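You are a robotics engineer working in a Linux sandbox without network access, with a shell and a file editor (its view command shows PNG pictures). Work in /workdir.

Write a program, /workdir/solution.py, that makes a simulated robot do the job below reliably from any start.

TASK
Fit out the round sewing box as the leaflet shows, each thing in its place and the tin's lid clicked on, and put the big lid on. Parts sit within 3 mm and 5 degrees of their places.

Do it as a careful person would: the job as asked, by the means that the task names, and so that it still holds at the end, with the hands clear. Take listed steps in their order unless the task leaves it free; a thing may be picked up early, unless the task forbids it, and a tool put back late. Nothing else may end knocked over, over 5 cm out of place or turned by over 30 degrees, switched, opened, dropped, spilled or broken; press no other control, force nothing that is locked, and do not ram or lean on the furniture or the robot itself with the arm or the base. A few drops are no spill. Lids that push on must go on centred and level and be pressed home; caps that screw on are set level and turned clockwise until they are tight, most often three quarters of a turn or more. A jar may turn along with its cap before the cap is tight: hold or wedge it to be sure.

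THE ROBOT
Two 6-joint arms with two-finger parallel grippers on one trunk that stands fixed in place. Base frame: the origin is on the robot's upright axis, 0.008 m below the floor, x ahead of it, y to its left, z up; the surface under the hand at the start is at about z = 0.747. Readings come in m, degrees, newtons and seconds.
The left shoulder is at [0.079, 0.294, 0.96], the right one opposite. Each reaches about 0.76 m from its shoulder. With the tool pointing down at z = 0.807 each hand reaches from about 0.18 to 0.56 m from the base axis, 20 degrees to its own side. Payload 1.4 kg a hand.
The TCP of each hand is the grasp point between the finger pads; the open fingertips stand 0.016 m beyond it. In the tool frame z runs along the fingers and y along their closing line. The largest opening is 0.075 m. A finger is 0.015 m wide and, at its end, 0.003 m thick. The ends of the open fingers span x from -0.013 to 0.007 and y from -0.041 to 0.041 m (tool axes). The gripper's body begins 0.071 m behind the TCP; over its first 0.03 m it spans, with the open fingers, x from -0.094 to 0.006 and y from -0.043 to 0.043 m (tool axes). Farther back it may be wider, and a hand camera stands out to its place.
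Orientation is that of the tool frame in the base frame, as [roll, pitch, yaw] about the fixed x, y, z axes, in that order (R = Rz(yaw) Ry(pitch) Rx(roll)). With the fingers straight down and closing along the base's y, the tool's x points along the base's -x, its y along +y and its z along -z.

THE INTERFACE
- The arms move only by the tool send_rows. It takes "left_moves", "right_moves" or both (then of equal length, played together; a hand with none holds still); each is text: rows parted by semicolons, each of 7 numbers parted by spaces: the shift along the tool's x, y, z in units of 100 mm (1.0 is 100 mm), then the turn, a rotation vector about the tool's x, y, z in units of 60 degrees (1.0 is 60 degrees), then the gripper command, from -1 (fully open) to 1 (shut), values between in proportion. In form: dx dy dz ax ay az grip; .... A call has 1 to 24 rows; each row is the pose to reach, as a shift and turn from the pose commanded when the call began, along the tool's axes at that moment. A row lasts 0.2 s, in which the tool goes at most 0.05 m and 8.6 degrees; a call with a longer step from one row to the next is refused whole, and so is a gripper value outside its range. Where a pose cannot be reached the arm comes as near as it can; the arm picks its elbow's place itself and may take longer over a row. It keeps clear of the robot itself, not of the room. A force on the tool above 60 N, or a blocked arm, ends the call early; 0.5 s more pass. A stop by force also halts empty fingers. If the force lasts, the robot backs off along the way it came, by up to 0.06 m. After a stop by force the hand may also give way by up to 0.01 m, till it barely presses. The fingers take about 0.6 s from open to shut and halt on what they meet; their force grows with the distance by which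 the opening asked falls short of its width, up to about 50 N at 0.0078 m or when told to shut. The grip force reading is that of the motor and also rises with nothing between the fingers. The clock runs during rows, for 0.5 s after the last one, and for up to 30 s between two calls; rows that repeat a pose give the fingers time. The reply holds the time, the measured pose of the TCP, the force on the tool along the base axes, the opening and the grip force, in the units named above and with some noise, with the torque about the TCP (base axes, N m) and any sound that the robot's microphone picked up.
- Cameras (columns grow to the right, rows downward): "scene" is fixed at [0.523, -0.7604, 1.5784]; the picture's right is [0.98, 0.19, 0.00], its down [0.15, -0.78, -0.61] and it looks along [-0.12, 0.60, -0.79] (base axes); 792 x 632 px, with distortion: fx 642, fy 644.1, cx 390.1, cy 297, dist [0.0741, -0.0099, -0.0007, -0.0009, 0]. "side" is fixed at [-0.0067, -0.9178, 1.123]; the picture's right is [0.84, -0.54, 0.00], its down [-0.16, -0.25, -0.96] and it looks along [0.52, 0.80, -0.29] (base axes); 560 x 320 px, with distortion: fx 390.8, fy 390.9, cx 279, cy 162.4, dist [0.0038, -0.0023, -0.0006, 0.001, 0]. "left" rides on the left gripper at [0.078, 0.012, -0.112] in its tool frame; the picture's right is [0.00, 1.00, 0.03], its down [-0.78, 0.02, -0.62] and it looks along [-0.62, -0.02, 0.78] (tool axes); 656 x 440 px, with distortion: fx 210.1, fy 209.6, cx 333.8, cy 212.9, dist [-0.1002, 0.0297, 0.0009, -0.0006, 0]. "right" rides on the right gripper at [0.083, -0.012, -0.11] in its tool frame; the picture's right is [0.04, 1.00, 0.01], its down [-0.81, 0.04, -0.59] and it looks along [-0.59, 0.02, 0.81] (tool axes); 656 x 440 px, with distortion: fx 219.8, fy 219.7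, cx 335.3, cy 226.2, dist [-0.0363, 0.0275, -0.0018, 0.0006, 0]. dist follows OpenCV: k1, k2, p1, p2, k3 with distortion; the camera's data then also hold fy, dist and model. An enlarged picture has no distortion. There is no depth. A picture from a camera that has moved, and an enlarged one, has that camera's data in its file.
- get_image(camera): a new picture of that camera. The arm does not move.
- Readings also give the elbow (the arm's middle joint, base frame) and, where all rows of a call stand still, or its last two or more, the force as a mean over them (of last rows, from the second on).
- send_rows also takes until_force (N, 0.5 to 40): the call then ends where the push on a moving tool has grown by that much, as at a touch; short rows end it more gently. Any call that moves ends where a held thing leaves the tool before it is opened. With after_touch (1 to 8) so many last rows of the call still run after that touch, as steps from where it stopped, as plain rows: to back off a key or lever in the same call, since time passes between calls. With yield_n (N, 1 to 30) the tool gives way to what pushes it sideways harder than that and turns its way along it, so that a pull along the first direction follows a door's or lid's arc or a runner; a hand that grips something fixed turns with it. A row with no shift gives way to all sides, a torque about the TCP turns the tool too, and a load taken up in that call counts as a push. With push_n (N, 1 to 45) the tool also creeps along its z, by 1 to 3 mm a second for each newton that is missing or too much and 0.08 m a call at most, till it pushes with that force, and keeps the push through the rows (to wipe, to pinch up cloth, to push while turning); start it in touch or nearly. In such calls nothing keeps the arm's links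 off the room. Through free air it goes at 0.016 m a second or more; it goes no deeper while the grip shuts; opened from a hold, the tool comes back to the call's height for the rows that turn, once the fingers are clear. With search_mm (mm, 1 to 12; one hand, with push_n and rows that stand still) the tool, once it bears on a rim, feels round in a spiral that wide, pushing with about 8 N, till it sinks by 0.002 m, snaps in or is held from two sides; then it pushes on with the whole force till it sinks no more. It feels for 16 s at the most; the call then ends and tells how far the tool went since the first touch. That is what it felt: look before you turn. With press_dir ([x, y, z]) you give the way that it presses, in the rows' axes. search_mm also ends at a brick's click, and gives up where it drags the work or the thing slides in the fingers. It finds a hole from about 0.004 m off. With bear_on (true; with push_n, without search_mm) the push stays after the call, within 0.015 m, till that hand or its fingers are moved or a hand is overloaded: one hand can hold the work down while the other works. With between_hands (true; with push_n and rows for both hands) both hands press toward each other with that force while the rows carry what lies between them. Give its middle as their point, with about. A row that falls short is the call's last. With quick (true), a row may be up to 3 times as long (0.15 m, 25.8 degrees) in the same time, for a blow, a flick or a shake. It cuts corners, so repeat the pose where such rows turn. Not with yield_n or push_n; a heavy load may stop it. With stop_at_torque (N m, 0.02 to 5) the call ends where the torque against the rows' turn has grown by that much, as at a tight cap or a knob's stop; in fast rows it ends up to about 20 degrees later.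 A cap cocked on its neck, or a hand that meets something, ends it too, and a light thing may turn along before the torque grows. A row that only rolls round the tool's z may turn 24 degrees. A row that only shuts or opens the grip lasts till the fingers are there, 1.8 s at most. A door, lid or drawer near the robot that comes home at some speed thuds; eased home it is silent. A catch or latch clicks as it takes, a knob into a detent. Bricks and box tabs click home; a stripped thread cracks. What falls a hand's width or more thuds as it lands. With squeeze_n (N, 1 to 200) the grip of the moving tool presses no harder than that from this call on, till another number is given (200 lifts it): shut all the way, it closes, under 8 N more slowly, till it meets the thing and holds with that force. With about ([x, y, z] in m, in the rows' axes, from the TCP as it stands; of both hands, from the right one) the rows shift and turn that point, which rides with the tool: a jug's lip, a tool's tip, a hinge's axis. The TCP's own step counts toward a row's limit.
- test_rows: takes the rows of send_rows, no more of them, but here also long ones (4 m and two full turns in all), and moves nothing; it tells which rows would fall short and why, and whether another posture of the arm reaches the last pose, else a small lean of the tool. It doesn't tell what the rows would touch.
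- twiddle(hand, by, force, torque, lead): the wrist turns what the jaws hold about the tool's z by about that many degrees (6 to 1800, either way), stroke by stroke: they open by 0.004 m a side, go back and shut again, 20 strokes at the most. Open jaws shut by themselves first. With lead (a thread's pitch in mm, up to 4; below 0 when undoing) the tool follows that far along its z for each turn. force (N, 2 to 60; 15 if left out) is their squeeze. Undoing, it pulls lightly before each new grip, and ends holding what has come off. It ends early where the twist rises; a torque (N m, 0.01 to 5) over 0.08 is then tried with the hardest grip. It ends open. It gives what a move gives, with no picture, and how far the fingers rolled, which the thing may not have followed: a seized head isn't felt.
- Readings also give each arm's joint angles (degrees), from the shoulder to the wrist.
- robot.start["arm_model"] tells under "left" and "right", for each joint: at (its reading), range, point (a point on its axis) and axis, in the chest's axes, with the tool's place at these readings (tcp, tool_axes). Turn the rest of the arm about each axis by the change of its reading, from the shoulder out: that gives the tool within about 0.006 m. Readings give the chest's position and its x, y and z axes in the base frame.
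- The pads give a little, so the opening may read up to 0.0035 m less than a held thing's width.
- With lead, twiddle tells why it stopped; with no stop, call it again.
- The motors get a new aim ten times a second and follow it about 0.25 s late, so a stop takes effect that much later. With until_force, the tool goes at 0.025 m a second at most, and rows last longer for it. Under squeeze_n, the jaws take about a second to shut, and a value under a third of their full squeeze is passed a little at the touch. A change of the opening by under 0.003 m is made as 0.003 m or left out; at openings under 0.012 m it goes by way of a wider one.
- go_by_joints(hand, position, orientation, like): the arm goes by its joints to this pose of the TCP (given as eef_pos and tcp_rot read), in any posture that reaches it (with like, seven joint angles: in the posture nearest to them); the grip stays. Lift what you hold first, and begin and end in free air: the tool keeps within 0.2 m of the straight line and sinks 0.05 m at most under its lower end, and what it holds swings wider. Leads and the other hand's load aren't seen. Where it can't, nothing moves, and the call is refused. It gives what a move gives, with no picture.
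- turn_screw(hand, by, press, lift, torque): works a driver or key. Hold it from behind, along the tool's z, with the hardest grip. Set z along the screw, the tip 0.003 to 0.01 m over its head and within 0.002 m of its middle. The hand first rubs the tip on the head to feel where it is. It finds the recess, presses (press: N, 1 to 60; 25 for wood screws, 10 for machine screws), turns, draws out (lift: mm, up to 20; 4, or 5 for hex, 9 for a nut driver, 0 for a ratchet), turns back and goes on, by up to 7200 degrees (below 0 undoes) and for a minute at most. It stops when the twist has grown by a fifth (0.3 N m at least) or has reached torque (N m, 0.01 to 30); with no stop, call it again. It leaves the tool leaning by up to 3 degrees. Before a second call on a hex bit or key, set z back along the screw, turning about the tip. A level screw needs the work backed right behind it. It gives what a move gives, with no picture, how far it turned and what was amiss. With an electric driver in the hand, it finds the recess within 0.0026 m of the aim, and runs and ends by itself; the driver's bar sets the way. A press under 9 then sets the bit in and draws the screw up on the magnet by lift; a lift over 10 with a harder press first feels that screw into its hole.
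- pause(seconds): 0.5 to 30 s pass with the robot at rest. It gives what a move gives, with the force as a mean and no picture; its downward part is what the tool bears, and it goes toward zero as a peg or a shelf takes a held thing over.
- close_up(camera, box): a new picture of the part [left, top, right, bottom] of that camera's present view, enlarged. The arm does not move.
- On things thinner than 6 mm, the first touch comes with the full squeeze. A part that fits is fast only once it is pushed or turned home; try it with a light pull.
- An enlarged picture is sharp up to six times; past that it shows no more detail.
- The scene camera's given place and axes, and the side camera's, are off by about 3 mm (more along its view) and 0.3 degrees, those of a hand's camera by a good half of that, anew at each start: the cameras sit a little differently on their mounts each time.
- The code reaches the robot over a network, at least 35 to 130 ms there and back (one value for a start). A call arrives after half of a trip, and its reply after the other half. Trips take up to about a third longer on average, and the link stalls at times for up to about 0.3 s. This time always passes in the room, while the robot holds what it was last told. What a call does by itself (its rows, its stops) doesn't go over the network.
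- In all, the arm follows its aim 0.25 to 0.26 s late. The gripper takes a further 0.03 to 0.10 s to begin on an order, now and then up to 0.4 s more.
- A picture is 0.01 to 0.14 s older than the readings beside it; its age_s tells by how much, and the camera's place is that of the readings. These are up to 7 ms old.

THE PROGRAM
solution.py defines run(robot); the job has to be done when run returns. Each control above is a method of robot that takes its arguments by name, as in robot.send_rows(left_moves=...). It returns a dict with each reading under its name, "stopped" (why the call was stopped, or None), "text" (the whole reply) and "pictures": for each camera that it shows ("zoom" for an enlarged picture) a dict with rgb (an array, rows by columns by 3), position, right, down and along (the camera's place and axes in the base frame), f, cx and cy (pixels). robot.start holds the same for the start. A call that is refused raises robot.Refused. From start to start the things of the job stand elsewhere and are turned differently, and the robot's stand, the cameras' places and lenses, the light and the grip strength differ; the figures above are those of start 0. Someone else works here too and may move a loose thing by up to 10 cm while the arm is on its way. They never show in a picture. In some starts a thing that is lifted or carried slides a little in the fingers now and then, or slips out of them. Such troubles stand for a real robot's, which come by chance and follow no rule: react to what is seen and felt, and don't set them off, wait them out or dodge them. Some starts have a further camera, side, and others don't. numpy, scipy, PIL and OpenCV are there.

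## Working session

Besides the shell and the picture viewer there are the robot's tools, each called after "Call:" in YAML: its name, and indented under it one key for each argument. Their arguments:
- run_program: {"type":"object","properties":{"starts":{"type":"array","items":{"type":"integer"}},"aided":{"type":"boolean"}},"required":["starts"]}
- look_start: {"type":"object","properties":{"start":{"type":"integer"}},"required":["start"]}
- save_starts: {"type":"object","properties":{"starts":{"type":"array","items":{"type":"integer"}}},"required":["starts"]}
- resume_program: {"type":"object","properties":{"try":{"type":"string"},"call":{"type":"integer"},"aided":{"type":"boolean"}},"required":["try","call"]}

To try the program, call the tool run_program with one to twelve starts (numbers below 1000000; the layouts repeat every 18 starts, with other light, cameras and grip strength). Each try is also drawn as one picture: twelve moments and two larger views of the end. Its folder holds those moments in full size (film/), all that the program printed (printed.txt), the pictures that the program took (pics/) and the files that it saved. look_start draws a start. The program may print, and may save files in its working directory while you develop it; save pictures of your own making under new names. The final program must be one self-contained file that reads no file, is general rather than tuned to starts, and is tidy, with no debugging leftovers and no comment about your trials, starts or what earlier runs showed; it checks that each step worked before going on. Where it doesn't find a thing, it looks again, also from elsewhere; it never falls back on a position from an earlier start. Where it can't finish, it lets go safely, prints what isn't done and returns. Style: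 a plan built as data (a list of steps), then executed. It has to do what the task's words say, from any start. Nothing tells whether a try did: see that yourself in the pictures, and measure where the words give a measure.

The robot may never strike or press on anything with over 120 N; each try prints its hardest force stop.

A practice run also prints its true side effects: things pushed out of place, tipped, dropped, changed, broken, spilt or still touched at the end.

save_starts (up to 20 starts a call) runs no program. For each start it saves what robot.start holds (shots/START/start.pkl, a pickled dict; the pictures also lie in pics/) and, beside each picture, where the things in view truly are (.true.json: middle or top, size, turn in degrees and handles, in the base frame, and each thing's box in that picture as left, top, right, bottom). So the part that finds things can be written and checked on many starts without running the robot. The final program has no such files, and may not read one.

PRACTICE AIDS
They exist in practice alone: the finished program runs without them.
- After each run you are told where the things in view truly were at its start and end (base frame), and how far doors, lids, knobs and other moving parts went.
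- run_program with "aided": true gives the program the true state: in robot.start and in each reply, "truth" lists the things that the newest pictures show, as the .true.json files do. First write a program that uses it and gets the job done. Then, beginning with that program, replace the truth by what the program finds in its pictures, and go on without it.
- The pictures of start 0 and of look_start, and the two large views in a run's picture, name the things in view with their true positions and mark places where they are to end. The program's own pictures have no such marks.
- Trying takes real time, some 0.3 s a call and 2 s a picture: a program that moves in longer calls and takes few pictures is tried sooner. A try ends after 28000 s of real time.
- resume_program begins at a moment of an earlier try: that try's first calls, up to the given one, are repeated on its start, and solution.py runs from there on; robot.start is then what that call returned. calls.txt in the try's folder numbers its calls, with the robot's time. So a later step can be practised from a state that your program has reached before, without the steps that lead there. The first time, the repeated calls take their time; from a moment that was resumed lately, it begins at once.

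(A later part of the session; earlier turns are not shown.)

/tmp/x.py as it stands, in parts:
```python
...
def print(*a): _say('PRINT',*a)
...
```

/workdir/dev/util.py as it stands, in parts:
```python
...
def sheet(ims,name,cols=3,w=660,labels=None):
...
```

```bash
cd /workdir; cat src/h_plan.py
```

```text
# ---------------------------------------------------------------- choosing how to take hold

TILTS = (0, 8, 14, 20, 24, 27, 30, 34, 38, 42, 46, 50)
WIDE_TILTS = (-30, -24, -16, -8, 0, 14, 27, 38, 44, 50)
SPINS = np.array([upright((0, 0, 0), yaw * DEG) for yaw in range(0, 360, 10)])
PICK_GAP, RELEASE_GAP = 5.5 * MM, 2.5 * MM
CRAMPED, HOPELESS = 14.0, 40.0  # costs of a move
MEETING = np.array([0.44, 0, 0.13])  # where one hand takes over from the other, with the height over the board


@dataclass
class Move:
    """Taking a thing somewhere. The grasp is the tool's frame in the thing's. The thing is let go at the
    release and comes to lie at the rest, both in the frame of the base."""
    cost: float
    hand: Hand = None
    grasp: np.ndarray = None
    base: Body = None
    release: np.ndarray = None
    rest: np.ndarray = None
    gate: float = 0

    @property
    def target(self):
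        return self.base.frame @ self.release


def opening_for(thing, gap, tool=None):
    return max(thing.width(tool) + 2 * gap, 14 * MM)


def grasp_at(tilt, tip, offset=0):
    """The tool's frame over a thing's foot, with the lowest corner of the fingers that high."""
    axes = tool_axes(0, tilt * DEG)
    lowest = ((np.array([[5, 0, 16.5], [-4, 0, 16.5]]) * MM - PINCH) @ axes[2]).min()
    return pose([offset * MM, 0, tip * MM - lowest], axes) @ pose(-PINCH)


def strain(slack):
    return 4 * (np.maximum(20 - slack, 0) / 20) ** 3 + 99 * (slack < 0)


def best_stance(bench, hand, thing, frame, grasp, opening, bound=HOPELESS, spins=None):
    """The cost of having the grasp on the thing at that frame, and the spin of the frame that makes it least.
    What counts is the arm's reach, the room round the gripper and the camera's sight of the thing."""
    if spins is None:
        spins = SPINS if thing.kind.round else SPINS[::len(SPINS) // 2]
    tools = frame @ spins @ grasp
    way = unit((frame[:3, 3] - hand.chain.base) * [1, 1, 0])
    aside = np.arccos(np.clip(np.cross(tools[:, :3, 1], UP) @ way, -1, 1))
    slack = np.minimum(hand.chain.solve(tools)[1], hand.chain.solve(shifted(tools, UP * CARRY))[1])
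    costs = 0.15 * aside ** 2 + 99 * (aside > 125 * DEG)
    keep = costs + strain(slack + 12) < bound
    best = bound, None
    if not keep.any():
        return best
    spins, tools, costs = spins[keep], tools[keep], costs[keep]
    points, extra = hand.points(opening)
    points = points @ tools[:, :3, :3].transpose(0, 2, 1) + tools[:, None, :3, 3]
    near = [body for body in bench.obstacles(thing) if norm(body.middle - frame[:3, 3]) < body.extent + 0.2]
    if bench.other(hand).load and frame is thing.frame:
        near += bench.other(hand).bodies()[:2]
    room = np.min([body.distance(points, 0.02) for body in near], 0)
    over_ground = points[..., 2] - min(frame[2, 3], bench.level) + 4 * MM - extra
    room = (np.minimum(room, over_ground) - extra).min(1) / MM
    costs += (np.maximum(6 - room, 0) / 4) ** 2 + 3 * np.maximum(0.5 - room, 0) + 0.3 * np.exp(-np.maximum(room, 0) / 8)
    marks = apply(frame, np.outer([0.4, 0.7, 1, 1.3], UP * thing.shape.height))
    for k in np.argsort(costs):
        if costs[k] >= best[0]:
            break
        cost = costs[k] + strain(hand.slack(tools[k])) + strain(hand.slack(shifted(tools[k], UP * CARRY)) + 3)
        if cost < best[0]:
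            cost += 1.5 * np.any([body.hides(marks, (tools[k] @ hand.mount)[:3, 3], 0) for body in near], 0).mean()
        if cost < best[0]:
            best = cost, spins[k]
    return best


def best_move(bench, thing, start, base, place, bound=HOPELESS):
    """The cheapest way for one of the hands to take the upright thing from the start to the place on the base."""
    kind, best = thing.kind, Move(bound)
    options = [(((tilt - 14) / 30) ** 2 + 0.3 * kind.tips.index(tip) ** 2 + 0.3 * kind.offsets.index(offset),
                tilt, tip, offset) for tilt, tip, offset in itertools.product(TILTS, kind.tips, kind.offsets)]
    for (cost, *option), hand in itertools.product(sorted(options), [hand for hand in bench.hands if not hand.load]):
        if cost >= best.cost:
            break
        grasp = grasp_at(*option)
        picking, first = best_stance(bench, hand, thing, start, grasp, opening_for(thing, PICK_GAP), best.cost - cost)
        if first is None:
            continue
        cost += picking
        placing, last = best_stance(bench, hand, thing, base.frame @ place, grasp, opening_for(thing, RELEASE_GAP),
                                    best.cost - cost)
        if last is not None:
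            release = place @ last @ inverse(first)
            best = Move(cost + placing, hand, first @ grasp, base, release, release)
    return best


def free_spots(bench, thing, hands, count):
    """Frames on the board at which the thing can be set down, those with room and in easy reach of the hands first."""
    grid = np.mgrid[BOARD[0, 0]:BOARD[1, 0]:0.015, BOARD[0, 1]:BOARD[1, 1]:0.015, 0:1].reshape(3, -1).T
    places = apply(bench.board.frame, grid)
    along = [0] if thing.kind.round else np.linspace(-1, 1, 15) * thing.shape.radius
    girth = thing.shape.radius if thing.kind.round else 0
    feet = places[:, None] + np.outer(along, bench.board.frame[:3, 0]) + UP * 5 * MM
    room = np.min([body.distance(feet) for body in bench.obstacles(thing)], (0, 2)) - girth
    good = (room > 6 * MM) & bench.on_board(feet[:, 0], girth + 0.01) & bench.on_board(feet[:, -1], girth + 0.01)
    stretch = np.max([abs(norm((places - hand.chain.base)[:, :2]) - 0.39) for hand in hands], 0)
    costs = np.maximum(stretch, 0.035 * len(hands)) - 3.5 * np.minimum(room, 0.035) - 0.5 * np.minimum(room, 0.09)
    chosen = []
    for place in grid[good][np.argsort(costs[good])]:
        if len(chosen) < count and all(norm(place - other) > 0.04 + 0.01 * len(chosen) for other in chosen):
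            chosen.append(place)
    return [pose(place) for place in chosen]


def lower_face(thing, side):
    """The frame, in a divider's, of the face that it lies on with that side (1 or -1) up."""
    return pose([0, -side * thing.width() / 2, thing.shape.height / 2], turn([-side * np.pi / 2, 0, 0]))


def best_release(bench, hand, thing, grasp, spots, bound=HOPELESS):
    """The cheapest way to set down a thing that is held by the grasp: upright or leaning so little that it
    rocks onto its foot, or else on its side."""
    def leaning(lean):
        if abs(lean) < 45:
            return tipped(lean * DEG, thing.shape.radius) @ squared
        body = Body(thing.shape, tipped(lean * DEG, 0) @ squared)
        return shifted(body.frame, -np.r_[body.middle[:2], body.lowest])

    if thing.edgewise_in(thing.frame @ grasp):
        squared = inverse(lower_face(thing, -np.sign(grasp[1, 2])))
    else:
        squared = upright((0, 0, 0), np.arctan2(grasp[0, 1], grasp[1, 1]))
    slant = np.arctan2(*-(squared @ grasp)[2, [0, 2]]) / DEG
    best = Move(bound)
    for rest, rock in [(0, 0)] if thing.kind.large else itertools.product((0, 90, -90), (0, 8, -8, 14, -14, 20, -20)):
        cost = abs(rest) / 9 + (rock / 12) ** 2
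        for spot in spots if -35 < wrap(slant - rest - rock, 360) < 58 else ():
            frame, opening = bench.board.frame @ spot, opening_for(thing, RELEASE_GAP)
            tool = leaning(rest + rock) @ grasp
            placing, spin = best_stance(bench, hand, thing, frame, tool, opening, best.cost - cost)
            if rest and spin is not None:
                from_its_top = grasp_at(-24 if rest > 0 else 44, 4)
                placing += best_stance(bench, hand, thing, frame, from_its_top, opening, spins=spin[None])[0]
            if spin is not None and cost + placing < best.cost:
                best = Move(cost + placing, hand, grasp, bench.board,
                            spot @ spin @ leaning(rest + rock), spot @ spin @ leaning(rest))
    return best


def righting_move(bench, thing):
    """The cheapest way to take up a fallen thing and stand it on a free spot, or at least lay it there."""
    best, best_frame = Move(HOPELESS), thing.frame
    spots = {hand: free_spots(bench, thing, [hand], 5) for hand in bench.hands}
    for frame, hand, tilt in itertools.product(thing.frames_alike(), bench.hands, WIDE_TILTS):
        held, axis = apply(frame, UP * (thing.kind.tips[0] + 4) * MM), frame[:3, 2]
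        under = upright([*held[:2], thing.lowest], np.arctan2(axis[1], axis[0]))
        over = grasp_at(tilt, max((held[2] - thing.lowest) / MM - 7, 2))
        for spin in SPINS[::3] if axis[2] < -0.95 else SPINS[::len(SPINS) // 2]:
            picking, found = best_stance(bench, hand, thing, under, over, opening_for(thing, PICK_GAP),
                                         min(best.cost, CRAMPED), spin[None])
            if found is not None:
                grasp = inverse(frame) @ under @ spin @ over
                move = best_release(bench, hand, thing, grasp, spots[hand], best.cost - picking)
                if move.hand:
                    move.cost += picking
                    best, best_frame = move, frame
    thing.frame = best_frame
    return best


def offering_move(bench, thing):
    """The cheapest way to take a fallen divider by its long edges and hold it out, top up, to the other hand."""
    side, best = np.sign(thing.frame[2, 1]), Move(CRAMPED)
    face, meeting = lower_face(thing, side), MEETING + UP * bench.level
    tip = np.clip((bench.ground(thing) - thing.lowest) / MM, -3, 0) - 2 + 5 * abs(thing.frame[2, 2])
    for hand, tilt, offset in itertools.product(bench.hands, TILTS[:8], (-14, 14, -35, 35, -60)):
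        cost, grasp = (tilt / 20) ** 2 + (offset / 40) ** 2, grasp_at(tilt, tip, offset)
        picking, spin = best_stance(bench, hand, thing, thing.frame @ face, grasp, thing.shape.height + 2 * PICK_GAP,
                                    best.cost - cost)
        if spin is not None:
            way, lean = meeting - hand.chain.base, pose(axes=turn([side * 25 * DEG, 0, 0]))
            offer = upright(meeting, np.arctan2(way[1], way[0]) + side * np.pi / 2) @ lean
            best = Move(cost + picking, hand, face @ spin @ grasp, bench.board, inverse(bench.board.frame) @ offer)
    return best


def relay_move(bench, thing, base, seat):
    """The move to the seat or, where neither hand can do that well, to a spot where the other one takes over."""
    best = best_move(bench, thing, thing.frame, base, seat)
    best.gate, total = thing.kind.gate, best.cost - 2.5
    for spot in free_spots(bench, thing, bench.hands, 4) if total > 0 else ():
        onward = best_move(bench, thing, bench.board.frame @ spot, base, seat, total)
        first = best_move(bench, thing, thing.frame, bench.board, spot, total - onward.cost)
        if first.hand:
            best, total = first, first.cost + onward.cost
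    return best


def next_move(bench, thing, base, seat):
    if thing.fallen and thing.kind.round:
        move = righting_move(bench, thing)
    elif tilt_of(thing.frame) > 45 * DEG:
        move = offering_move(bench, thing)
    else:
        move = relay_move(bench, thing, base, seat)
    if move.hand is None and thing.last_seen is not None and len(thing.ruled_out) < 2:
        thing.lose(looked=True)
        raise Setback(f"what looks like the {thing.name} can't be taken")
    if move.hand is None:
        raise Impasse(f"neither hand can take the {thing.name} to its place")
    return move
```

```bash
cd /workdir; ./py - <<'E'
import glob,cv2
from util import sheet
fs=sorted(glob.glob('/workdir/runs/023_start1001/pics/*.png'),key=lambda f:int(f.split('/')[-1].split('_')[0]))
# index 1-based n -> fs[n+k]
print([f.split('/')[-1] for f in fs[:6]])
k=len([f for f in fs if '/000_' in f])
sel=[fs[k+n-1] for n in (296,297,299,300,302,303,305,306,307)]
sheet([cv2.imread(f)[:,:,::-1] for f in sel],'a',3,620,[f.split('/')[-1] for f in sel])
E
```

```text
['000_scene.png', '000_left.png', '000_right.png', '000_side.png', '004_scene.png', '005_zoom.png']
```

View /workdir/v/a.png

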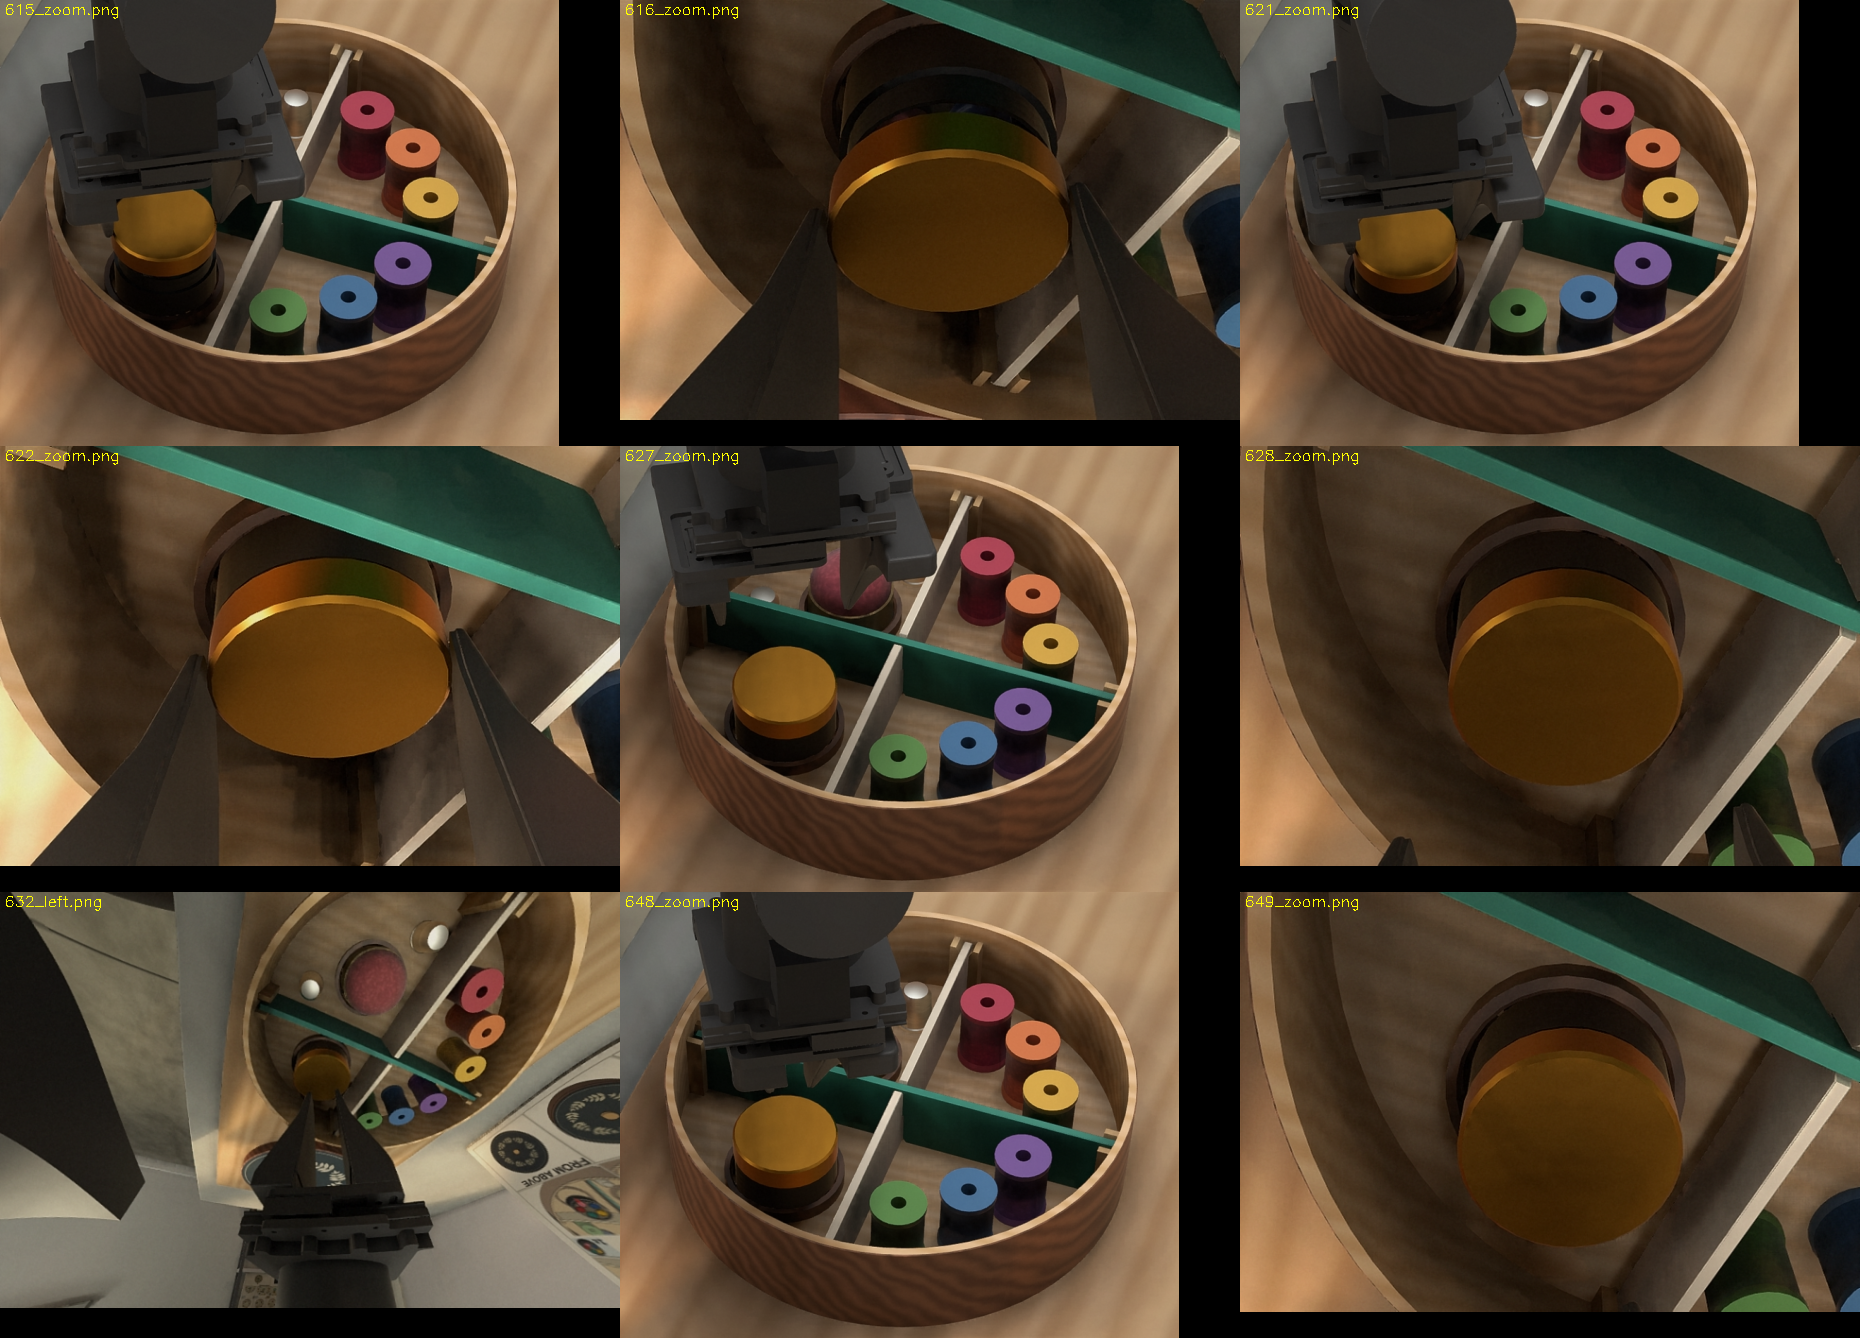

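```bash
cd /workdir; ./py - <<'E'
import glob,cv2,numpy as np
from util import sheet
fs=sorted(glob.glob('/workdir/runs/023_start1001/pics/*.png'),key=lambda f:int(f.split('/')[-1].split('_')[0]))
k=len([f for f in fs if '/000_' in f])
sel=[fs[k+n-1] for n in (284,285,313,314,315,316,318,319,322)]
g=lambda a:(255*(a/255.)**0.55).astype(np.uint8)
sheet([g(cv2.imread(f)[:,:,::-1]) for f in sel],'a',3,620,[f.split('/')[-1] for f in sel])
E
```

```text
(no output)
```

View /workdir/v/a.png

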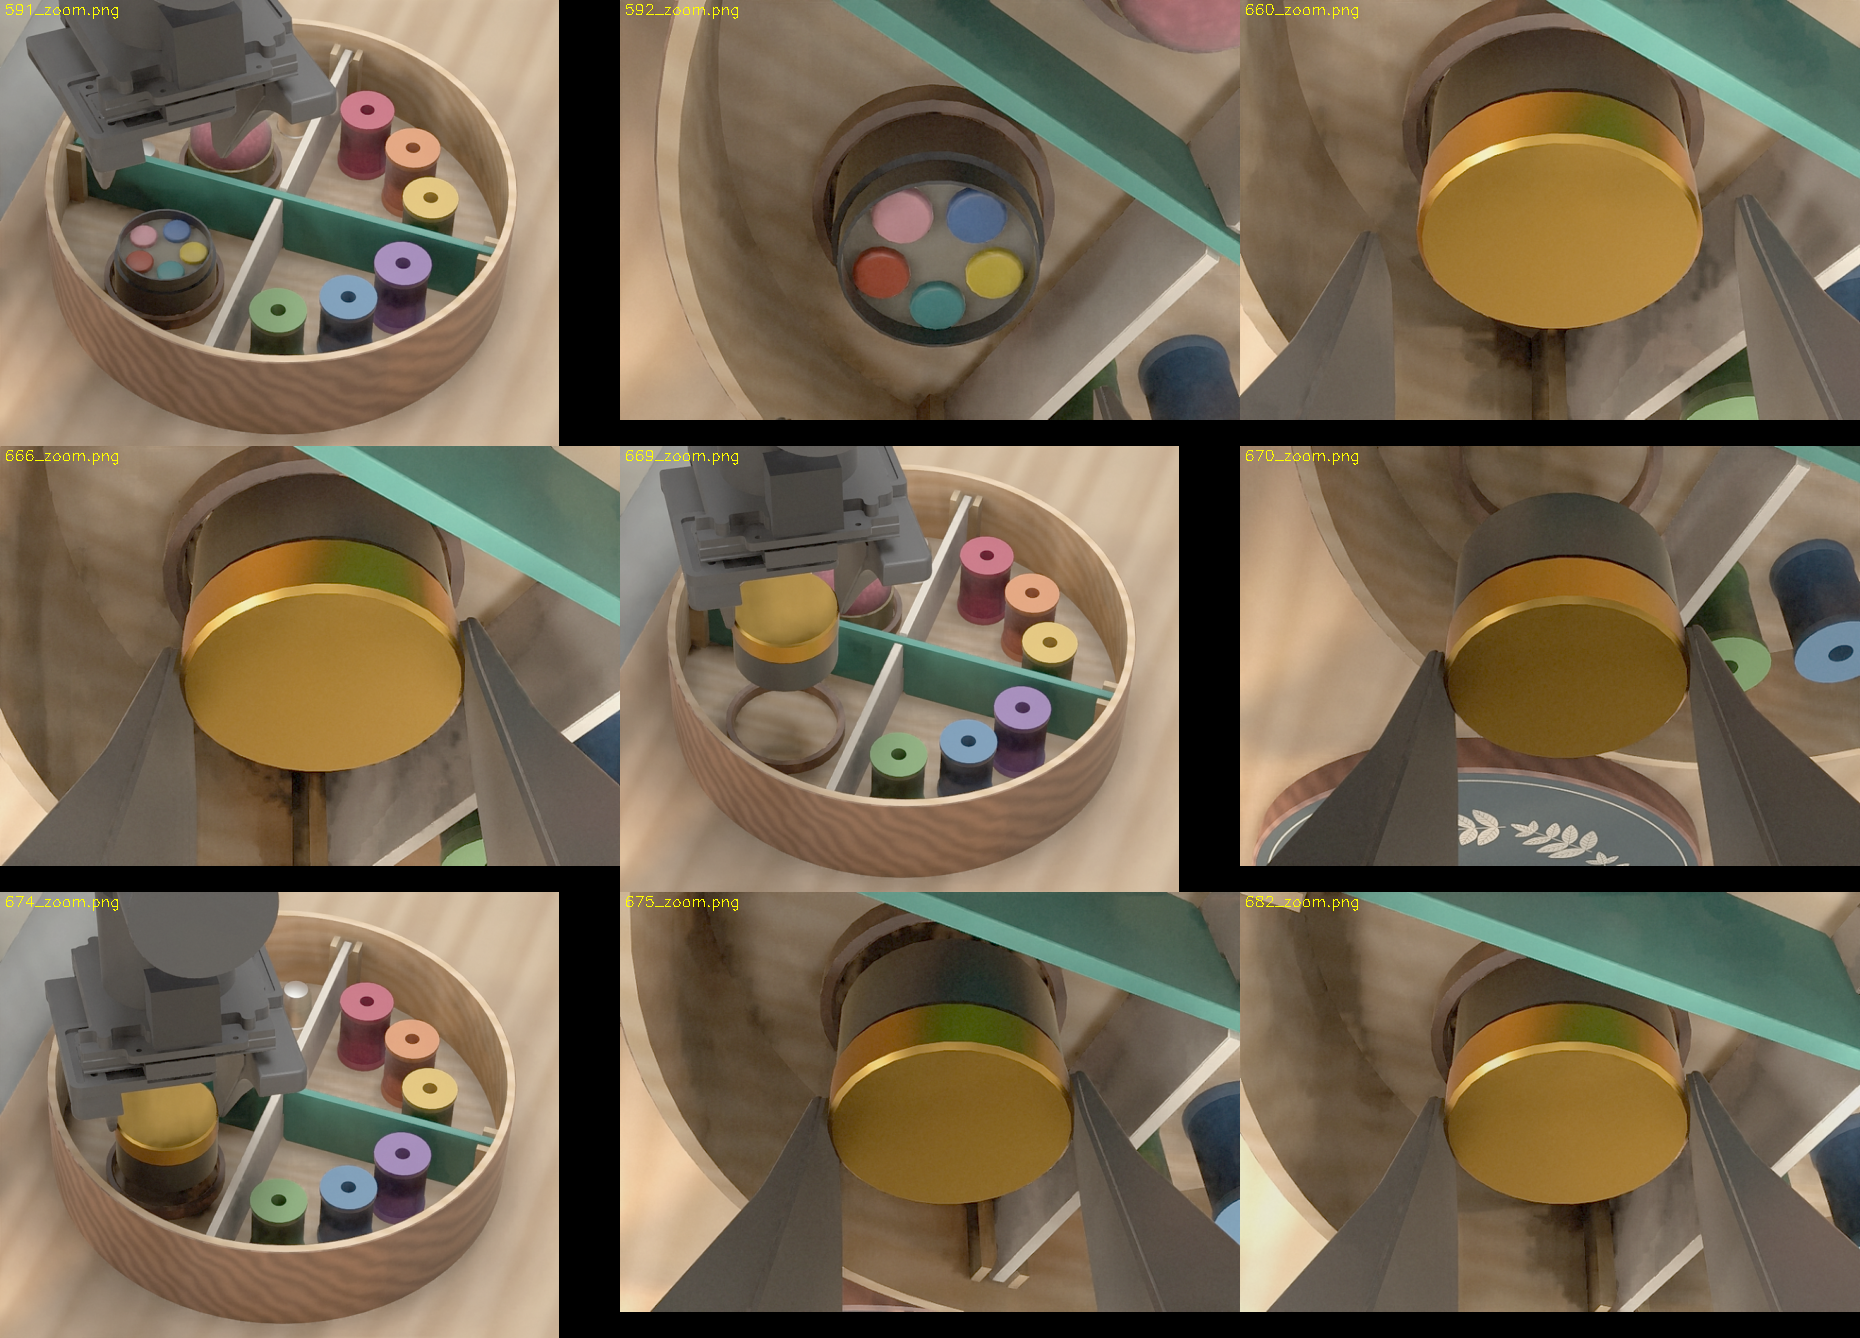

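```bash
cd /workdir; cat src/g_bench.py
```

```text
# ---------------------------------------------------------------- what is where

SURE, LIKELY = 0.58, 0.4  # scores of a fit
CARRY = 80 * MM  # how high over the board things are carried
WORKPLACE = np.array([0.45, 0, 0.755])  # the middle of what both arms reach, just over the table
SQUARE = np.array(list(itertools.product((-1, 1), (-1, 1), (0, 0.2))))


class Bench:
    """What is known of the work: the box, the leaflet and the parts, all as the scene camera places them."""

    def __init__(self, robot):
        self.hands = [Hand(robot, side) for side in ("left", "right")]
        self.scene = Camera(robot, "scene")
        self.things = [new_thing(name) for name in (*COLOURS, "thimble")]
        self.board = self.box = self.leaflet = self.first_look = None

    @property
    def level(self):
        return self.board.frame[2, 3]

    def named(self, name):
        return [thing for thing in self.things if thing.name == name]

    def obstacles(self, *but):
        bodies = [self.box, self.leaflet, self.board, Body(TRUNK, np.eye(4)), *self.things]
        return [body for body in bodies if body and body.frame is not None and body not in but]

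    def screens(self, *but):
        """All that can stand in a camera's way."""
        return self.obstacles(*but) + [body for hand in self.hands for body in hand.bodies()]

    def on_board(self, places, margin=0.0):
        local = apply(inverse(self.board.frame), places)[:, :2]
        return np.all((local > BOARD[0] + margin) & (local < BOARD[1] - margin), 1)

    def in_box(self, body):
        return body.frame is not None and norm((body.middle - self.box.middle)[:2]) < BOX.radius

    def ground(self, body):
        """The height of the box's floor, the board or the table under the body."""
        if self.in_box(body):
            return self.level + FLOOR * MM
        return self.level - (0 if self.on_board(body.middle[None])[0] else BOARD_THICKNESS)

    def other(self, hand):
        return self.hands[1 - self.hands.index(hand)]

    def empty_first(self):
        return sorted(self.hands, key=lambda hand: bool(hand.load))

    def clear(self):
        for hand in self.hands:
            hand.park()

    def employ(self, hand):
        """Make room for this hand and, the first time, find out where it and its fingers truly are."""
        if not self.other(hand).load:
            self.other(hand).park()
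        if hand.error.sightings:
            return
        for number, (back, height, tilt) in enumerate(((0.08, 0.2, 15), (0.1, 0.13, 5), (0.02, 0.12, 30))):
            hand.travel(self.vantage(hand, self.box.frame[:3, 3], back, height, tilt))
            if number == 0:
                fingers = Body(finger_edges(hand.width), hand.frame)
                found = fit([hand.shoot(round_about(fingers, 0.01))], fingers, [], leeway(2, 2, 0.2, 0.2))
                if found.score > LIKELY:
                    hand.fingers = inverse(hand.frame) @ found.frame
            self.orient(hand)
        if not hand.error.sightings:
            raise Setback(f"the {hand.side} hand's camera doesn't find the box")

    def vantage(self, hand, point, back, height, tilt, turned=0):
        """A frame that the hand can reach, about that far short of the point and that high over it."""
        way = (point - hand.chain.base)[:2]
        bearing = np.arctan2(way[1], way[0])
        for reach in np.arange(max(norm(way) - back, 0.27), 0.25, -0.02):
            place = [*(hand.chain.base + reach * heading(bearing))[:2], point[2] + height]
            frame = pose(place, tool_axes(bearing + turned * DEG, tilt * DEG))
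            if hand.slack(frame) > 12:
                break
        return frame

    def orient(self, hand, points=None):
        """Learn from the box in the hand's picture where the hand truly is. Returns that picture, after one
        enlarged to the points, and whether they showed enough of the box for fine work."""
        views = [hand.shoot()] if points is None else [hand.shoot(points), hand.shoot()]
        before = hand.frame
        found = fit(views[::-1], self.box, self.screens(self.box), hand.doubt(), before[:3, 3])
        if found.score < 0.65 and found.seen > 200:
            found = max(found, fit(views[::-1], self.box, self.screens(self.box), leeway(5, 5, 2, 2), before[:3, 3]),
                        key=lambda found: found.score)
        if found.score < 0.5 or found.seen < 60:
            return views, False
        hand.learn(self.box.frame @ inverse(found.frame) @ before, 4 * found.doubt)
        for view in views:
            view.frame = hand.frame @ inverse(before) @ view.frame
        return views, found.seen > 250

    def follow_box(self, *things):
        """See where the loose box has slid to. Returns the pictures, from cameras at rest, that show it."""
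        points = np.vstack([round_about(body, 0.01) for body in (self.box, *things)])
        views = [camera.shoot(points) for camera in (self.scene, *(h for h in self.hands if h.post == "looking on"))]
        screens = self.screens(self.box)
        box = Body(COVERED_BOX if self.in_box(self.named("big lid")[0]) else BOX, self.box.frame)
        found = fit(views, box, screens, leeway(1, 0, 0, 0.5), searching=False)
        for shift in (4, 20):
            if found.score < 0.7:
                wider = fit(views, box, screens, leeway(shift, 0, 0, shift / 2))
                found = wider if wider.score > found.score + 0.05 else found
        if found.score < 0.5 and found.seen > 60:
            anew = self.scan_box(self.scene.shoot(), self.box.frame, 0.15, screens)
            found = anew if anew.score > 0.65 and anew.seen > 100 else found
        slid = norm(twist_between(self.box.frame, found.frame) * np.repeat([1, 0.07], 3))
        if found.score > 0.5 and slid * found.seen > 0.06:
            motion = found.frame @ inverse(self.box.frame)
            held = [hand.load for hand in self.hands]
            for body in [thing for thing in self.things if self.in_box(thing) and thing not in held] + [self.box]:
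                body.frame = motion @ body.frame
        return views if found.score > 0.5 else []

    def scan_box(self, view, guess, within, screens):
        rests = [guess @ upright((0, 0, 0), yaw * DEG) for yaw in (0, -15, 15)]
        frames = scan(view, BOX, None, rests, lambda places: norm((places - guess[:3, 3])[:, :2]) < within, 6)
        return max((fit([view], Body(BOX, frame), screens, leeway(4, 0 if self.box else 4, 0, 5))
                    for frame in frames + [guess]), key=lambda found: found.score)

    def find_box(self):
        """Find the box, and set the scene camera so that the box stands level."""
        for camera, rise in ((camera, rise) for camera in self.box_viewpoints() for rise in (0, -0.02, 0.02)):
            rough = self.scan_box(camera.shoot(), upright(WORKPLACE + UP * rise), 0.45, []).frame
            near = self.scene.shoot(round_about(Body(BOX, rough), 0.01))
            found = max((fit([near], Body(BOX, rough @ upright((0, 0, 0), yaw * DEG)), [], leeway(4, 4, 0.3, 3))
                         for yaw in (0, -10, 10)), key=lambda found: found.score)
            if found.score > SURE:
                self.box = Body(BOX, upright(found.frame[:3, 3], yaw_of(found.frame)))
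                self.board = Body(STANDS, self.box.frame)
                self.scene.correction = self.box.frame @ inverse(found.frame) @ self.scene.correction
                return
        raise Impasse("the box isn't to be seen")

    def box_viewpoints(self):
        self.clear()
        yield self.scene
        for hand in self.hands:
            self.other(hand).park()
            hand.look_on(WORKPLACE)
            yield self.scene
            yield hand

    def find_leaflet(self, view):
        rests = [pose(UP * (self.level - 8 * MM), turn(UP * (yaw_of(self.box.frame) + yaw * DEG)) @ LEAFLET_LEAN)
                 for yaw in range(-30, 31, 3)]
        behind = apply(self.box.frame, [0.35, 0, 0])
        guesses = scan(view, LEAFLET, None, rests, lambda places: norm((places - behind)[:, :2]) < 0.3, 4, 4)
        fits = [fit([view], Body(LEAFLET, frame), self.screens(), leeway(6, 3, 0.5, 2)) for frame in guesses]
        for found in sorted(fits, key=lambda found: found.score):
            if found.score > 0.7 and found.seen > 60:
                self.leaflet = Body(LEAFLET, found.frame)

    def read_leaflet(self):
        """The reels' names in the order of the pegs, from the tops of the reels in the leaflet's drawings."""
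        tints = {}
        ring = heading(np.arange(12) * np.pi / 6)[:, ::-1] * 3.5 * MM
        for camera in self.leaflet_viewpoints():
            if self.leaflet is None:
                self.find_leaflet(camera.shoot())
            for first in (0, 3) if self.leaflet else ():
                view = camera.shoot(round_about(self.leaflet, 0.01))
                found = fit([view], self.leaflet, self.screens(self.leaflet), leeway(4, 4, 0.7, 1))
                spots = apply(found.frame, LEAFLET_REELS[first:first + 3, None] + ring)
                points = spots.reshape(-1, 3)
                if (found.score < SURE or not view.holds(view.project(points), 4).all()
                        or any(body.may_hide(self.leaflet, view.eye) and body.hides(points, view.eye, 1.5 * MM).any()
                               for body in self.screens(self.leaflet))):
                    continue
                paper = apply(found.frame, LEAFLET_REELS[first + 1] + np.vstack([ring * k for k in range(6, 12)]))
                view = camera.shoot(paper)
                tones = view.read(view.tones, view.project(paper))
                white = np.median(tones[tones.sum(1) >= np.percentile(tones.sum(1), 70)], 0)
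                tints[first] = (np.median(view.read(view.tones, view.project(spots)), 1) - white) @ CHROMA
            if len(tints) == 2:
                names, mismatch = by_hue(np.vstack([tints[0], tints[3]]), list(REEL_HUES))
                if mismatch < 25:
                    return names
        raise Impasse("the leaflet can't be read")

    def leaflet_viewpoints(self):
        yield self.scene
        for hand in self.hands:
            self.employ(hand)
            for turned in (40, -40):
                hand.travel(self.vantage(hand, apply(self.box.frame, [0.25, 0, 0]), 0.25, 0.25, 45, turned))
                yield hand

    def allowed(self, thing, anywhere):
        """A test of where the thing's middle may be: on the bare board, or anywhere near that is free."""
        bodies = self.obstacles(thing, self.leaflet, self.board)

        def test(places):
            free = self.on_board(places, -0.2 if anywhere else -0.01)
            for body in () if anywhere and thing.kind.large else bodies:
                feet = places[free] * [1, 1, 0] + UP * (self.level + (19 if anywhere else 3) * MM)
                free[free] &= body.distance(feet, 0.01) > (-3 if anywhere else 2) * MM
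            return free
        return test

    def perch(self, view, thing, frame, screens):
        """Fit a thing that may lie on others: higher than it seems from the scene camera, and aslant."""
        body = Body(thing.shape, frame)
        ray = unit(self.scene.model.eye - body.middle)
        lean = 4 if thing.kind.large else 8
        twists = np.vstack([leeway(2, 2, lean, lean), np.r_[ray * 15 * MM, 0, 0, 0]])
        raised = Body(thing.shape, shifted(frame, ray * 10 * MM))
        return fit([view], raised, screens, twists, raised.middle)

    def candidates(self, view, thing, lean, anywhere, screens):
        """Fits of the thing, tipped by about the lean, where the picture looks most like it."""
        rests, large = thing.rests(lean, self.level), thing.kind.large
        for frame in scan(view, thing.shape, thing.colour, rests, self.allowed(thing, anywhere), 3, 6 if large else 3):
            body = Body(thing.shape, frame)
            ray = view.eye - body.middle
            body.frame = shifted(frame, ray * anywhere * (self.ground(body) - self.level) / ray[2])
            twists = leeway(2, 1, 0, 1.5 if large else 4 * (lean > 0))
            fits = [fit([view], body, screens, twists, body.middle)]
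            if anywhere:
                fits.append(self.perch(view, thing, body.frame, screens))
            if lean and not thing.kind.round:
                fits += [fit([view], Body(thing.shape, thing.flipped(found.frame)), screens, twists, searching=False)
                         for found in fits]
            yield from fits

    def is_possible(self, body, others):
        """Whether the body keeps out of the ground and of the others."""
        core = body.middle + 0.6 * (apply(body.frame, body.shape.skin) - body.middle)
        return body.lowest > self.ground(body) - 5 * MM and all((other.distance(core, MM) < 0).mean() < 0.15
                                                                for other in others)

    def suspicion(self, thing, body):
        """How much speaks against a lost thing lying like this body: that it is tipped, far from where
        it went missing, or that the place looked like that from the start."""
        views, screens = self.first_look
        before = max(belief(view, thing, fit([view], body, screens, leeway(1.5, 1, 1, 1), body.middle), screens)
                     for view in views)
        far = norm((body.middle - thing.last_seen)[:2]) > 0.15
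        return max(before - LIKELY, 0) + 0.04 * far + 0.03 * np.searchsorted([0.1, 20], tilt_of(body.frame) / DEG)

    def spot(self, views, thing, wary):
        """Search the pictures for the thing and note where it is, if they show it for sure. While wary,
        it takes more to believe that it is anywhere but upright on the board."""
        screens, best = self.screens(thing), SURE
        for lean, anywhere in [(0, False), *((lean, True) for lean in (0, *thing.kind.leans))]:
            if best > 0.72 or (anywhere and thing.last_seen is None and (wary or best > SURE)):
                break
            for view in views:
                for found in self.candidates(view, thing, lean, anywhere, screens):
                    body = Body(thing.shape, found.frame)
                    worth = belief(view, thing, found, screens)
                    worth -= 0.1 * sum(norm(body.middle - place) < 15 * MM for place in thing.ruled_out)
                    if worth > best and anywhere and thing.last_seen is not None:
                        worth -= self.suspicion(thing, body) + 0.04 * wary
                    tints = tints_of(view, body, screens)
                    if worth > best and len(tints) and self.is_possible(body, self.obstacles(thing, self.board)):
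                        best, thing.frame, thing.tint = worth, found.frame, np.median(tints, 0)
                        thing.frame = min(thing.frames_alike(), key=tilt_of)

    def tiles(self, xs=(0.025,)):
        """Enlarged pictures of the board, in rows at these distances ahead of the box."""
        return [self.scene.shoot(apply(self.board.frame, 0.155 * SQUARE + [x, y, 0]))
                for x in xs for y in (-0.29, -0.08, 0.13, 0.31)]

    def viewpoints(self):
        """Sets of pictures from one place after another: of where things went missing, and of the whole board."""
        self.clear()
        lost = [np.r_[thing.last_seen[:2], self.level] for thing in self.missing() if thing.last_seen is not None]
        if lost:
            self.follow_box()
            yield [self.scene.shoot(place + 0.13 * SQUARE) for place in lost]
        yield self.tiles()
        yield self.tiles((-0.1, 0.15))
        places = apply(self.board.frame, [(x, y, 0) for y in (0.3, 0.15, 0, -0.15, -0.3) for x in (-0.03, 0.17)])
        looks = [(place, -0.07, 0) for place in lost] + [(place, 0.02, 22) for place in (*lost, *places)]
        for place, back, tilt in looks:
            hand = min(self.hands, key=lambda hand: norm(place - hand.chain.base))
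            self.employ(hand)
            hand.travel(self.vantage(hand, place, back, 0.14, tilt))
            yield self.orient(hand, place + 0.1 * SQUARE)[0][:1]

    def missing(self):
        return [thing for thing in self.things if thing.frame is None]

    def find_missing(self, *first_looks):
        """Look for all that isn't accounted for, and tell the reels among it apart by their hues."""
        reels = {thing.name: thing for thing in self.missing() if thing.name in REEL_HUES}
        looks = ((wary, views) for wary in (True, False) for views in itertools.chain(first_looks, self.viewpoints()))
        while self.missing():
            wary, views = next(looks, (False, None))
            if views is None:
                raise Impasse("not found: " + ", ".join(thing.name for thing in self.missing()))
            for thing in self.missing():
                self.spot(views, thing, wary)
        if reels:
            tints, frames = zip(*((reel.tint, reel.frame) for reel in reels.values()))
            for name, frame in zip(by_hue(tints, list(reels))[0], frames):
                reels[name].frame = frame

    def survey(self):
        self.find_box()
        self.clear()
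        views = self.tiles()
        self.find_missing(views)
        self.first_look = views, [Body(body.shape, body.frame) for body in self.screens()]
        for hand in self.hands[::-1]:
            self.employ(hand)

    def review(self, hand, target):
        """Make sure that the target and the loose things round the hand are still where they were."""
        near = [thing for thing in self.things if thing.frame is not None and thing is not hand.load
                and (thing is target or not (thing.fitted or thing.stayed))
                and norm(thing.middle - hand.frame[:3, 3]) < 0.24]
        views = self.orient(hand, round_about(target, 0.04))[0]
        views.append(self.scene.shoot(np.vstack([round_about(thing, 0.03) for thing in (target, *near)])))
        changed = [thing.name for thing in near if not self.confirm(views, thing, thing is target)]
        if changed:
            raise Setback("no longer where it was: " + ", ".join(changed))

    def confirm(self, views, thing, close):
        """Whether the thing is where it was, as far as the pictures show; its frame is brought up to date."""
        screens, shown = self.screens(thing), False
        for view in views:
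            found = fit([view], thing, screens, thing.leeway(2.5, 1), thing.middle)
            if found.seen < 0.5 * len(thing.outline(view.eye)):
                continue
            if thing.last_seen is not None and found.score < 0.8 and view is not views[-1]:
                perched = self.perch(view, thing, thing.frame, screens)
                found = perched if perched.score > max(found.score + 0.1, SURE) else found
            shown = True
            if belief(view, thing, found, screens) > LIKELY:
                change, thing.frame = twist_between(thing.frame, found.frame), found.frame
                return norm(change[:3]) < 12 * MM and norm(change[3:5]) < 10 * DEG
        if shown:
            thing.lose(looked=close)
        return not shown

    def sight(self, hand, thing, twists, least=LIKELY):
        """Measure from close by where a thing stands against the hand."""
        found = fit([hand.shoot(round_about(thing, 0.02))], thing, self.screens(thing), twists, thing.middle)
        if found.score < least and found.seen > 20:
            thing.lose(looked=True)
            raise Setback(f"the {thing.name} isn't where it was")
        thing.frame = found.frame

    def inspect(self, hand, thing):
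        """Measure where a thing has come to rest, with the hands out of the way if they hide it."""
        for hidden in (False, True):
            if hidden:
                self.clear()
            views = self.follow_box(thing)
            if not hidden:
                (close, _), exact = self.orient(hand, round_about(thing, 0.025))
                views = [close] + views if exact or not views else views
            if views:
                found = refit(views, thing, self.screens(thing), thing.leeway(1.5, 1 if exact else 0.5, 0.7, 0.5))
                if found.score > 0.5 and found.seen > 35:
                    thing.frame = found.frame
                    return
        thing.lose()

    def watch(self, hand):
        """Measure how the hand holds its load, and where both are against the box."""
        thing = hand.load
        afar = self.follow_box(thing)
        (close, _), exact = self.orient(hand, round_about(thing, 0.025))
        rough = afar and not exact and self.in_box(thing)
        views = [close] if not thing.kind.large else afar if rough else [close] + afar
        axes, own = hand.frame[:3, :3].T, thing.frame[:3, 2]
        turns = [1.5 * axes[1], 0.4 * np.cross(axes[1], own), 0.4 * own * (not thing.kind.round)]
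        twists = block_diag(axes * np.array([[1], [0.5], [1]]) * MM, np.array(turns) * DEG)
        found = lengthwise(views, thing, self.screens(thing), twists, apply(hand.frame, PINCH))
        if found.score > LIKELY and found.seen > 30:
            thing.frame, hand.hold = found.frame, inverse(hand.frame) @ found.frame
        if rough and not thing.kind.large:
            found = fit(afar, thing, self.screens(thing), hand.doubt(), hand.frame[:3, 3], searching=False)
            if found.score > 0.7 and found.seen > 30:
                hand.learn(found.frame @ inverse(hand.hold), 4 * found.doubt)
```

```bash
cd /workdir; cat src/e_things.py; grep -n "TIN\b\|TIN_LID" src/c_shapes.py; grep -h -A1 "heard" runs/0[12]*/trace.txt | grep -A1 "snap\|click" | grep " M " | awk '{print $5}' | sort | uniq -c; grep -h "heard" runs/0[012]*/trace.txt | sed -E 's/.*heard: ([^]]*)\].*/\1/' | sort | uniq -c
```

```text
# ---------------------------------------------------------------- the things of the job

@dataclass(eq=False)
class Kind:
    """How a sort of thing is handled; lengths in millimetres."""
    shape: Shape
    width: float  # between the pads
    tips: tuple  # heights of the fingertips over its foot, the better first
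    gate: float  # the height over its seat at which it begins to go in
    leans: tuple  # the degrees by which it may lie tipped after a fall
    squeeze: float = 25
    offsets: tuple = (0,)  # how far ahead of its middle it may be held, the better first
    round: bool = True

    @property
    def large(self):
        return self.shape.radius > 0.05


DIVIDER = (4, (16, 22), 46, (90, 72, -72, 35, -35), 45, (-30, -50, 30, -70), False)
KINDS = {
    "cream divider": Kind(CREAM_DIVIDER, *DIVIDER),
    "teal divider": Kind(TEAL_DIVIDER, *DIVIDER),
    "reel": Kind(REEL, 26, (18, 23, 27), 20, (90, 60, 30), 25, (0, 4)),
    "thimble": Kind(THIMBLE, 16.5, (7, 11, 13), 13, (93, 180, 60, 30, 125), 18, (0, 4)),
    "pincushion": Kind(CUSHION, 42, (10, 12), 7, (90, 25, 55, 130, 180)),
    "tin": Kind(TIN, 48, (10, 12), 7, (90, 20, 45, 180)),
    "tin lid": Kind(TIN_LID, 49, (2.5,), 8, (20, 40, 60, 85, 180)),
    "big lid": Kind(BIG_LID, 26, (22,), 12, (12,), 45),
}
REEL_HUES = {"red reel": 0, "orange reel": 33, "yellow reel": 54,
             "green reel": 112, "blue reel": -148, "purple reel": -84}
COLOURS = {
    "big lid": Colour((-190, -125), (0.03, 0.3)),
    "teal divider": Colour((160, 192), (0.4, 1.0)),
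    "cream divider": Colour((30, 80), (0.05, 0.3)),
    "tin": Colour((-30, 70), (0.0, 0.45)),
    "pincushion": Colour((-35, 3), (0.3, 0.8)),
    "tin lid": Colour((42, 58), (0.65, 2.2)),
    **dict.fromkeys(("red reel", "orange reel", "yellow reel"), Colour((-14, 66), (0.45, 2.0))),
    "green reel": Colour((95, 150), (0.22, 2.0)),
    "blue reel": Colour((-168, -132), (0.3, 2.0)),
    "purple reel": Colour((-104, -68), (0.24, 2.0)),
    "thimble": Colour((-180, 180), (0.0, 0.16)),
}


@dataclass(eq=False)
class Thing(Body):
    """A part of the kit; its frame is None while it isn't known where it is."""
    name: str
    kind: Kind
    colour: Colour
    tint: np.ndarray = None
    fitted: bool = False
    clicked: bool = False
    last_seen: np.ndarray = None
    ruled_out: list = field(default_factory=list)

    @property
    def fallen(self):
        return tilt_of(self.frame) > 20 * DEG

    @property
    def stayed(self):
        """Whether it was missed once, and then found in the same place."""
        return self.last_seen is not None and norm(self.middle - self.last_seen) < 6 * MM

    def leeway(self, shift, height, lean=0.0, spin=1.5):
        if self.fallen:
            return leeway(shift, height, 2, 3)
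        return leeway(shift, height, lean, 0 if self.kind.round else spin)

    def edgewise_in(self, tool):
        """Whether the fingers of that tool close on its top and foot."""
        return abs(tool[:3, 1] @ self.frame[:3, 2]) > 0.7

    def width(self, tool=None):
        return self.shape.height if tool is not None and self.edgewise_in(tool) else self.kind.width * MM

    def flipped(self, frame):
        return frame @ pose(UP * self.shape.height, turn([0, np.pi, 0]))

    def frames_alike(self):
        """Its frame and, for a reel, the one that stands it on its other end."""
        return [self.frame] + [self.flipped(self.frame)] * (self.shape is REEL)

    def rests(self, lean, level):
        """The frames in which it can lie at that level, tipped by so many degrees."""
        if self.kind.round:
            tip, yaws = turn([0, lean * DEG, 0]), range(0, 360, 15) if lean % 180 else (0,)
        else:
            tip, yaws = turn([lean * DEG, 0, 0]), range(-90, 90, 4)
        height = level - Body(self.shape, pose(axes=tip)).lowest
        return [pose(UP * height, turn(UP * yaw * DEG) @ tip) for yaw in yaws]

    def lose(self, looked=False):
        """Forget where it is; if that place was looked at closely, it is suspect from now on."""
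        self.ruled_out += [self.middle] * looked
        self.last_seen = self.middle if self.last_seen is None else self.last_seen
        self.frame, self.fitted = None, False


def new_thing(name):
    kind = KINDS["reel" if name in REEL_HUES else name]
    return Thing(kind.shape, None, name, kind, COLOURS[name])


def by_hue(tints, names):
    """Which of the named reels these tints belong to, and the worst mismatch in degrees."""
    hues = np.degrees(np.arctan2(*np.transpose(tints)[::-1]))
    apart = np.abs(wrap(hues[:, None] - [REEL_HUES[name] for name in names], 360))
    rows, columns = linear_sum_assignment(apart ** 2)
    return [names[column] for column in columns], apart[rows, columns].max()


def belief(view, thing, found, others):
    """How well a fit bears out, by its edges and its colour, that this is the thing: 0 to 1."""
    body = Body(thing.shape, found.frame)
    tints = tints_of(view, body, others)
    colour = thing.colour.likeness(tints).mean() if len(tints) else 0.0
    return found.all_round * (0.4 + 0.6 * min(1, 1.3 * colour)) * min(1, 0.5 + found.seen / len(body.outline(view.eye)))


def lengthwise(views, thing, others, twists, pivot):
    """Refit the thing; a divider that fits poorly also farther along its length, which its long edges don't tell."""
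    best = refit(views, thing, others, twists, pivot)
    for along in () if thing.kind.round else (10, -10, 20, -20, 30, -30):
        if 0 < best.score < 0.68:
            found = refit(views, Body(thing.shape, thing.frame @ pose([along * MM, 0, 0])), others, twists, pivot)
            if found.score > max(best.score + 0.12, 0.72) and found.seen > 0.8 * best.seen:
                best = found
    return best
67:TIN = Shape(24 * MM, 28 * MM, [Tube(24, 0, 19.7), Tube(22.25, 0, 27.8, 21.4), Tube(22, 0, 21.5)],
71:TIN_LID = Shape(24.5 * MM, 11.2 * MM, [Tube(24.45, 0, 10, 22.6), Tube(23.5, 8, 11.15)],
      3 lower<put_down
     22 press_home<execute
     34 snap'
      5 thud'
```

```bash
cd /workdir
cat > solution.py <<'E'
def show(tag, r):
    print(tag, [l for l in r['text'].split('\n') if 'heard' in l or 'left_ft' in l],
          [(t['name'], t['centre'], t['foot_top_z'], t['tilt']) for t in r.get('truth') or [] if 'tin' in t['name']])
def run(robot):
    show('start', robot.start)
    show('pic', robot.get_image(camera='scene'))
    show('pic', robot.get_image(camera='left'))
    show('pic', robot.get_image(camera='left'))
    show('open', robot.send_rows(left_moves='0 0 0 0 0 0 -0.44;0 0 0 0 0 0 -0.44;0 0 0 0 0 0 -0.44'))
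    show('pic', robot.get_image(camera='left'))
E
```

```text
(no output)
```

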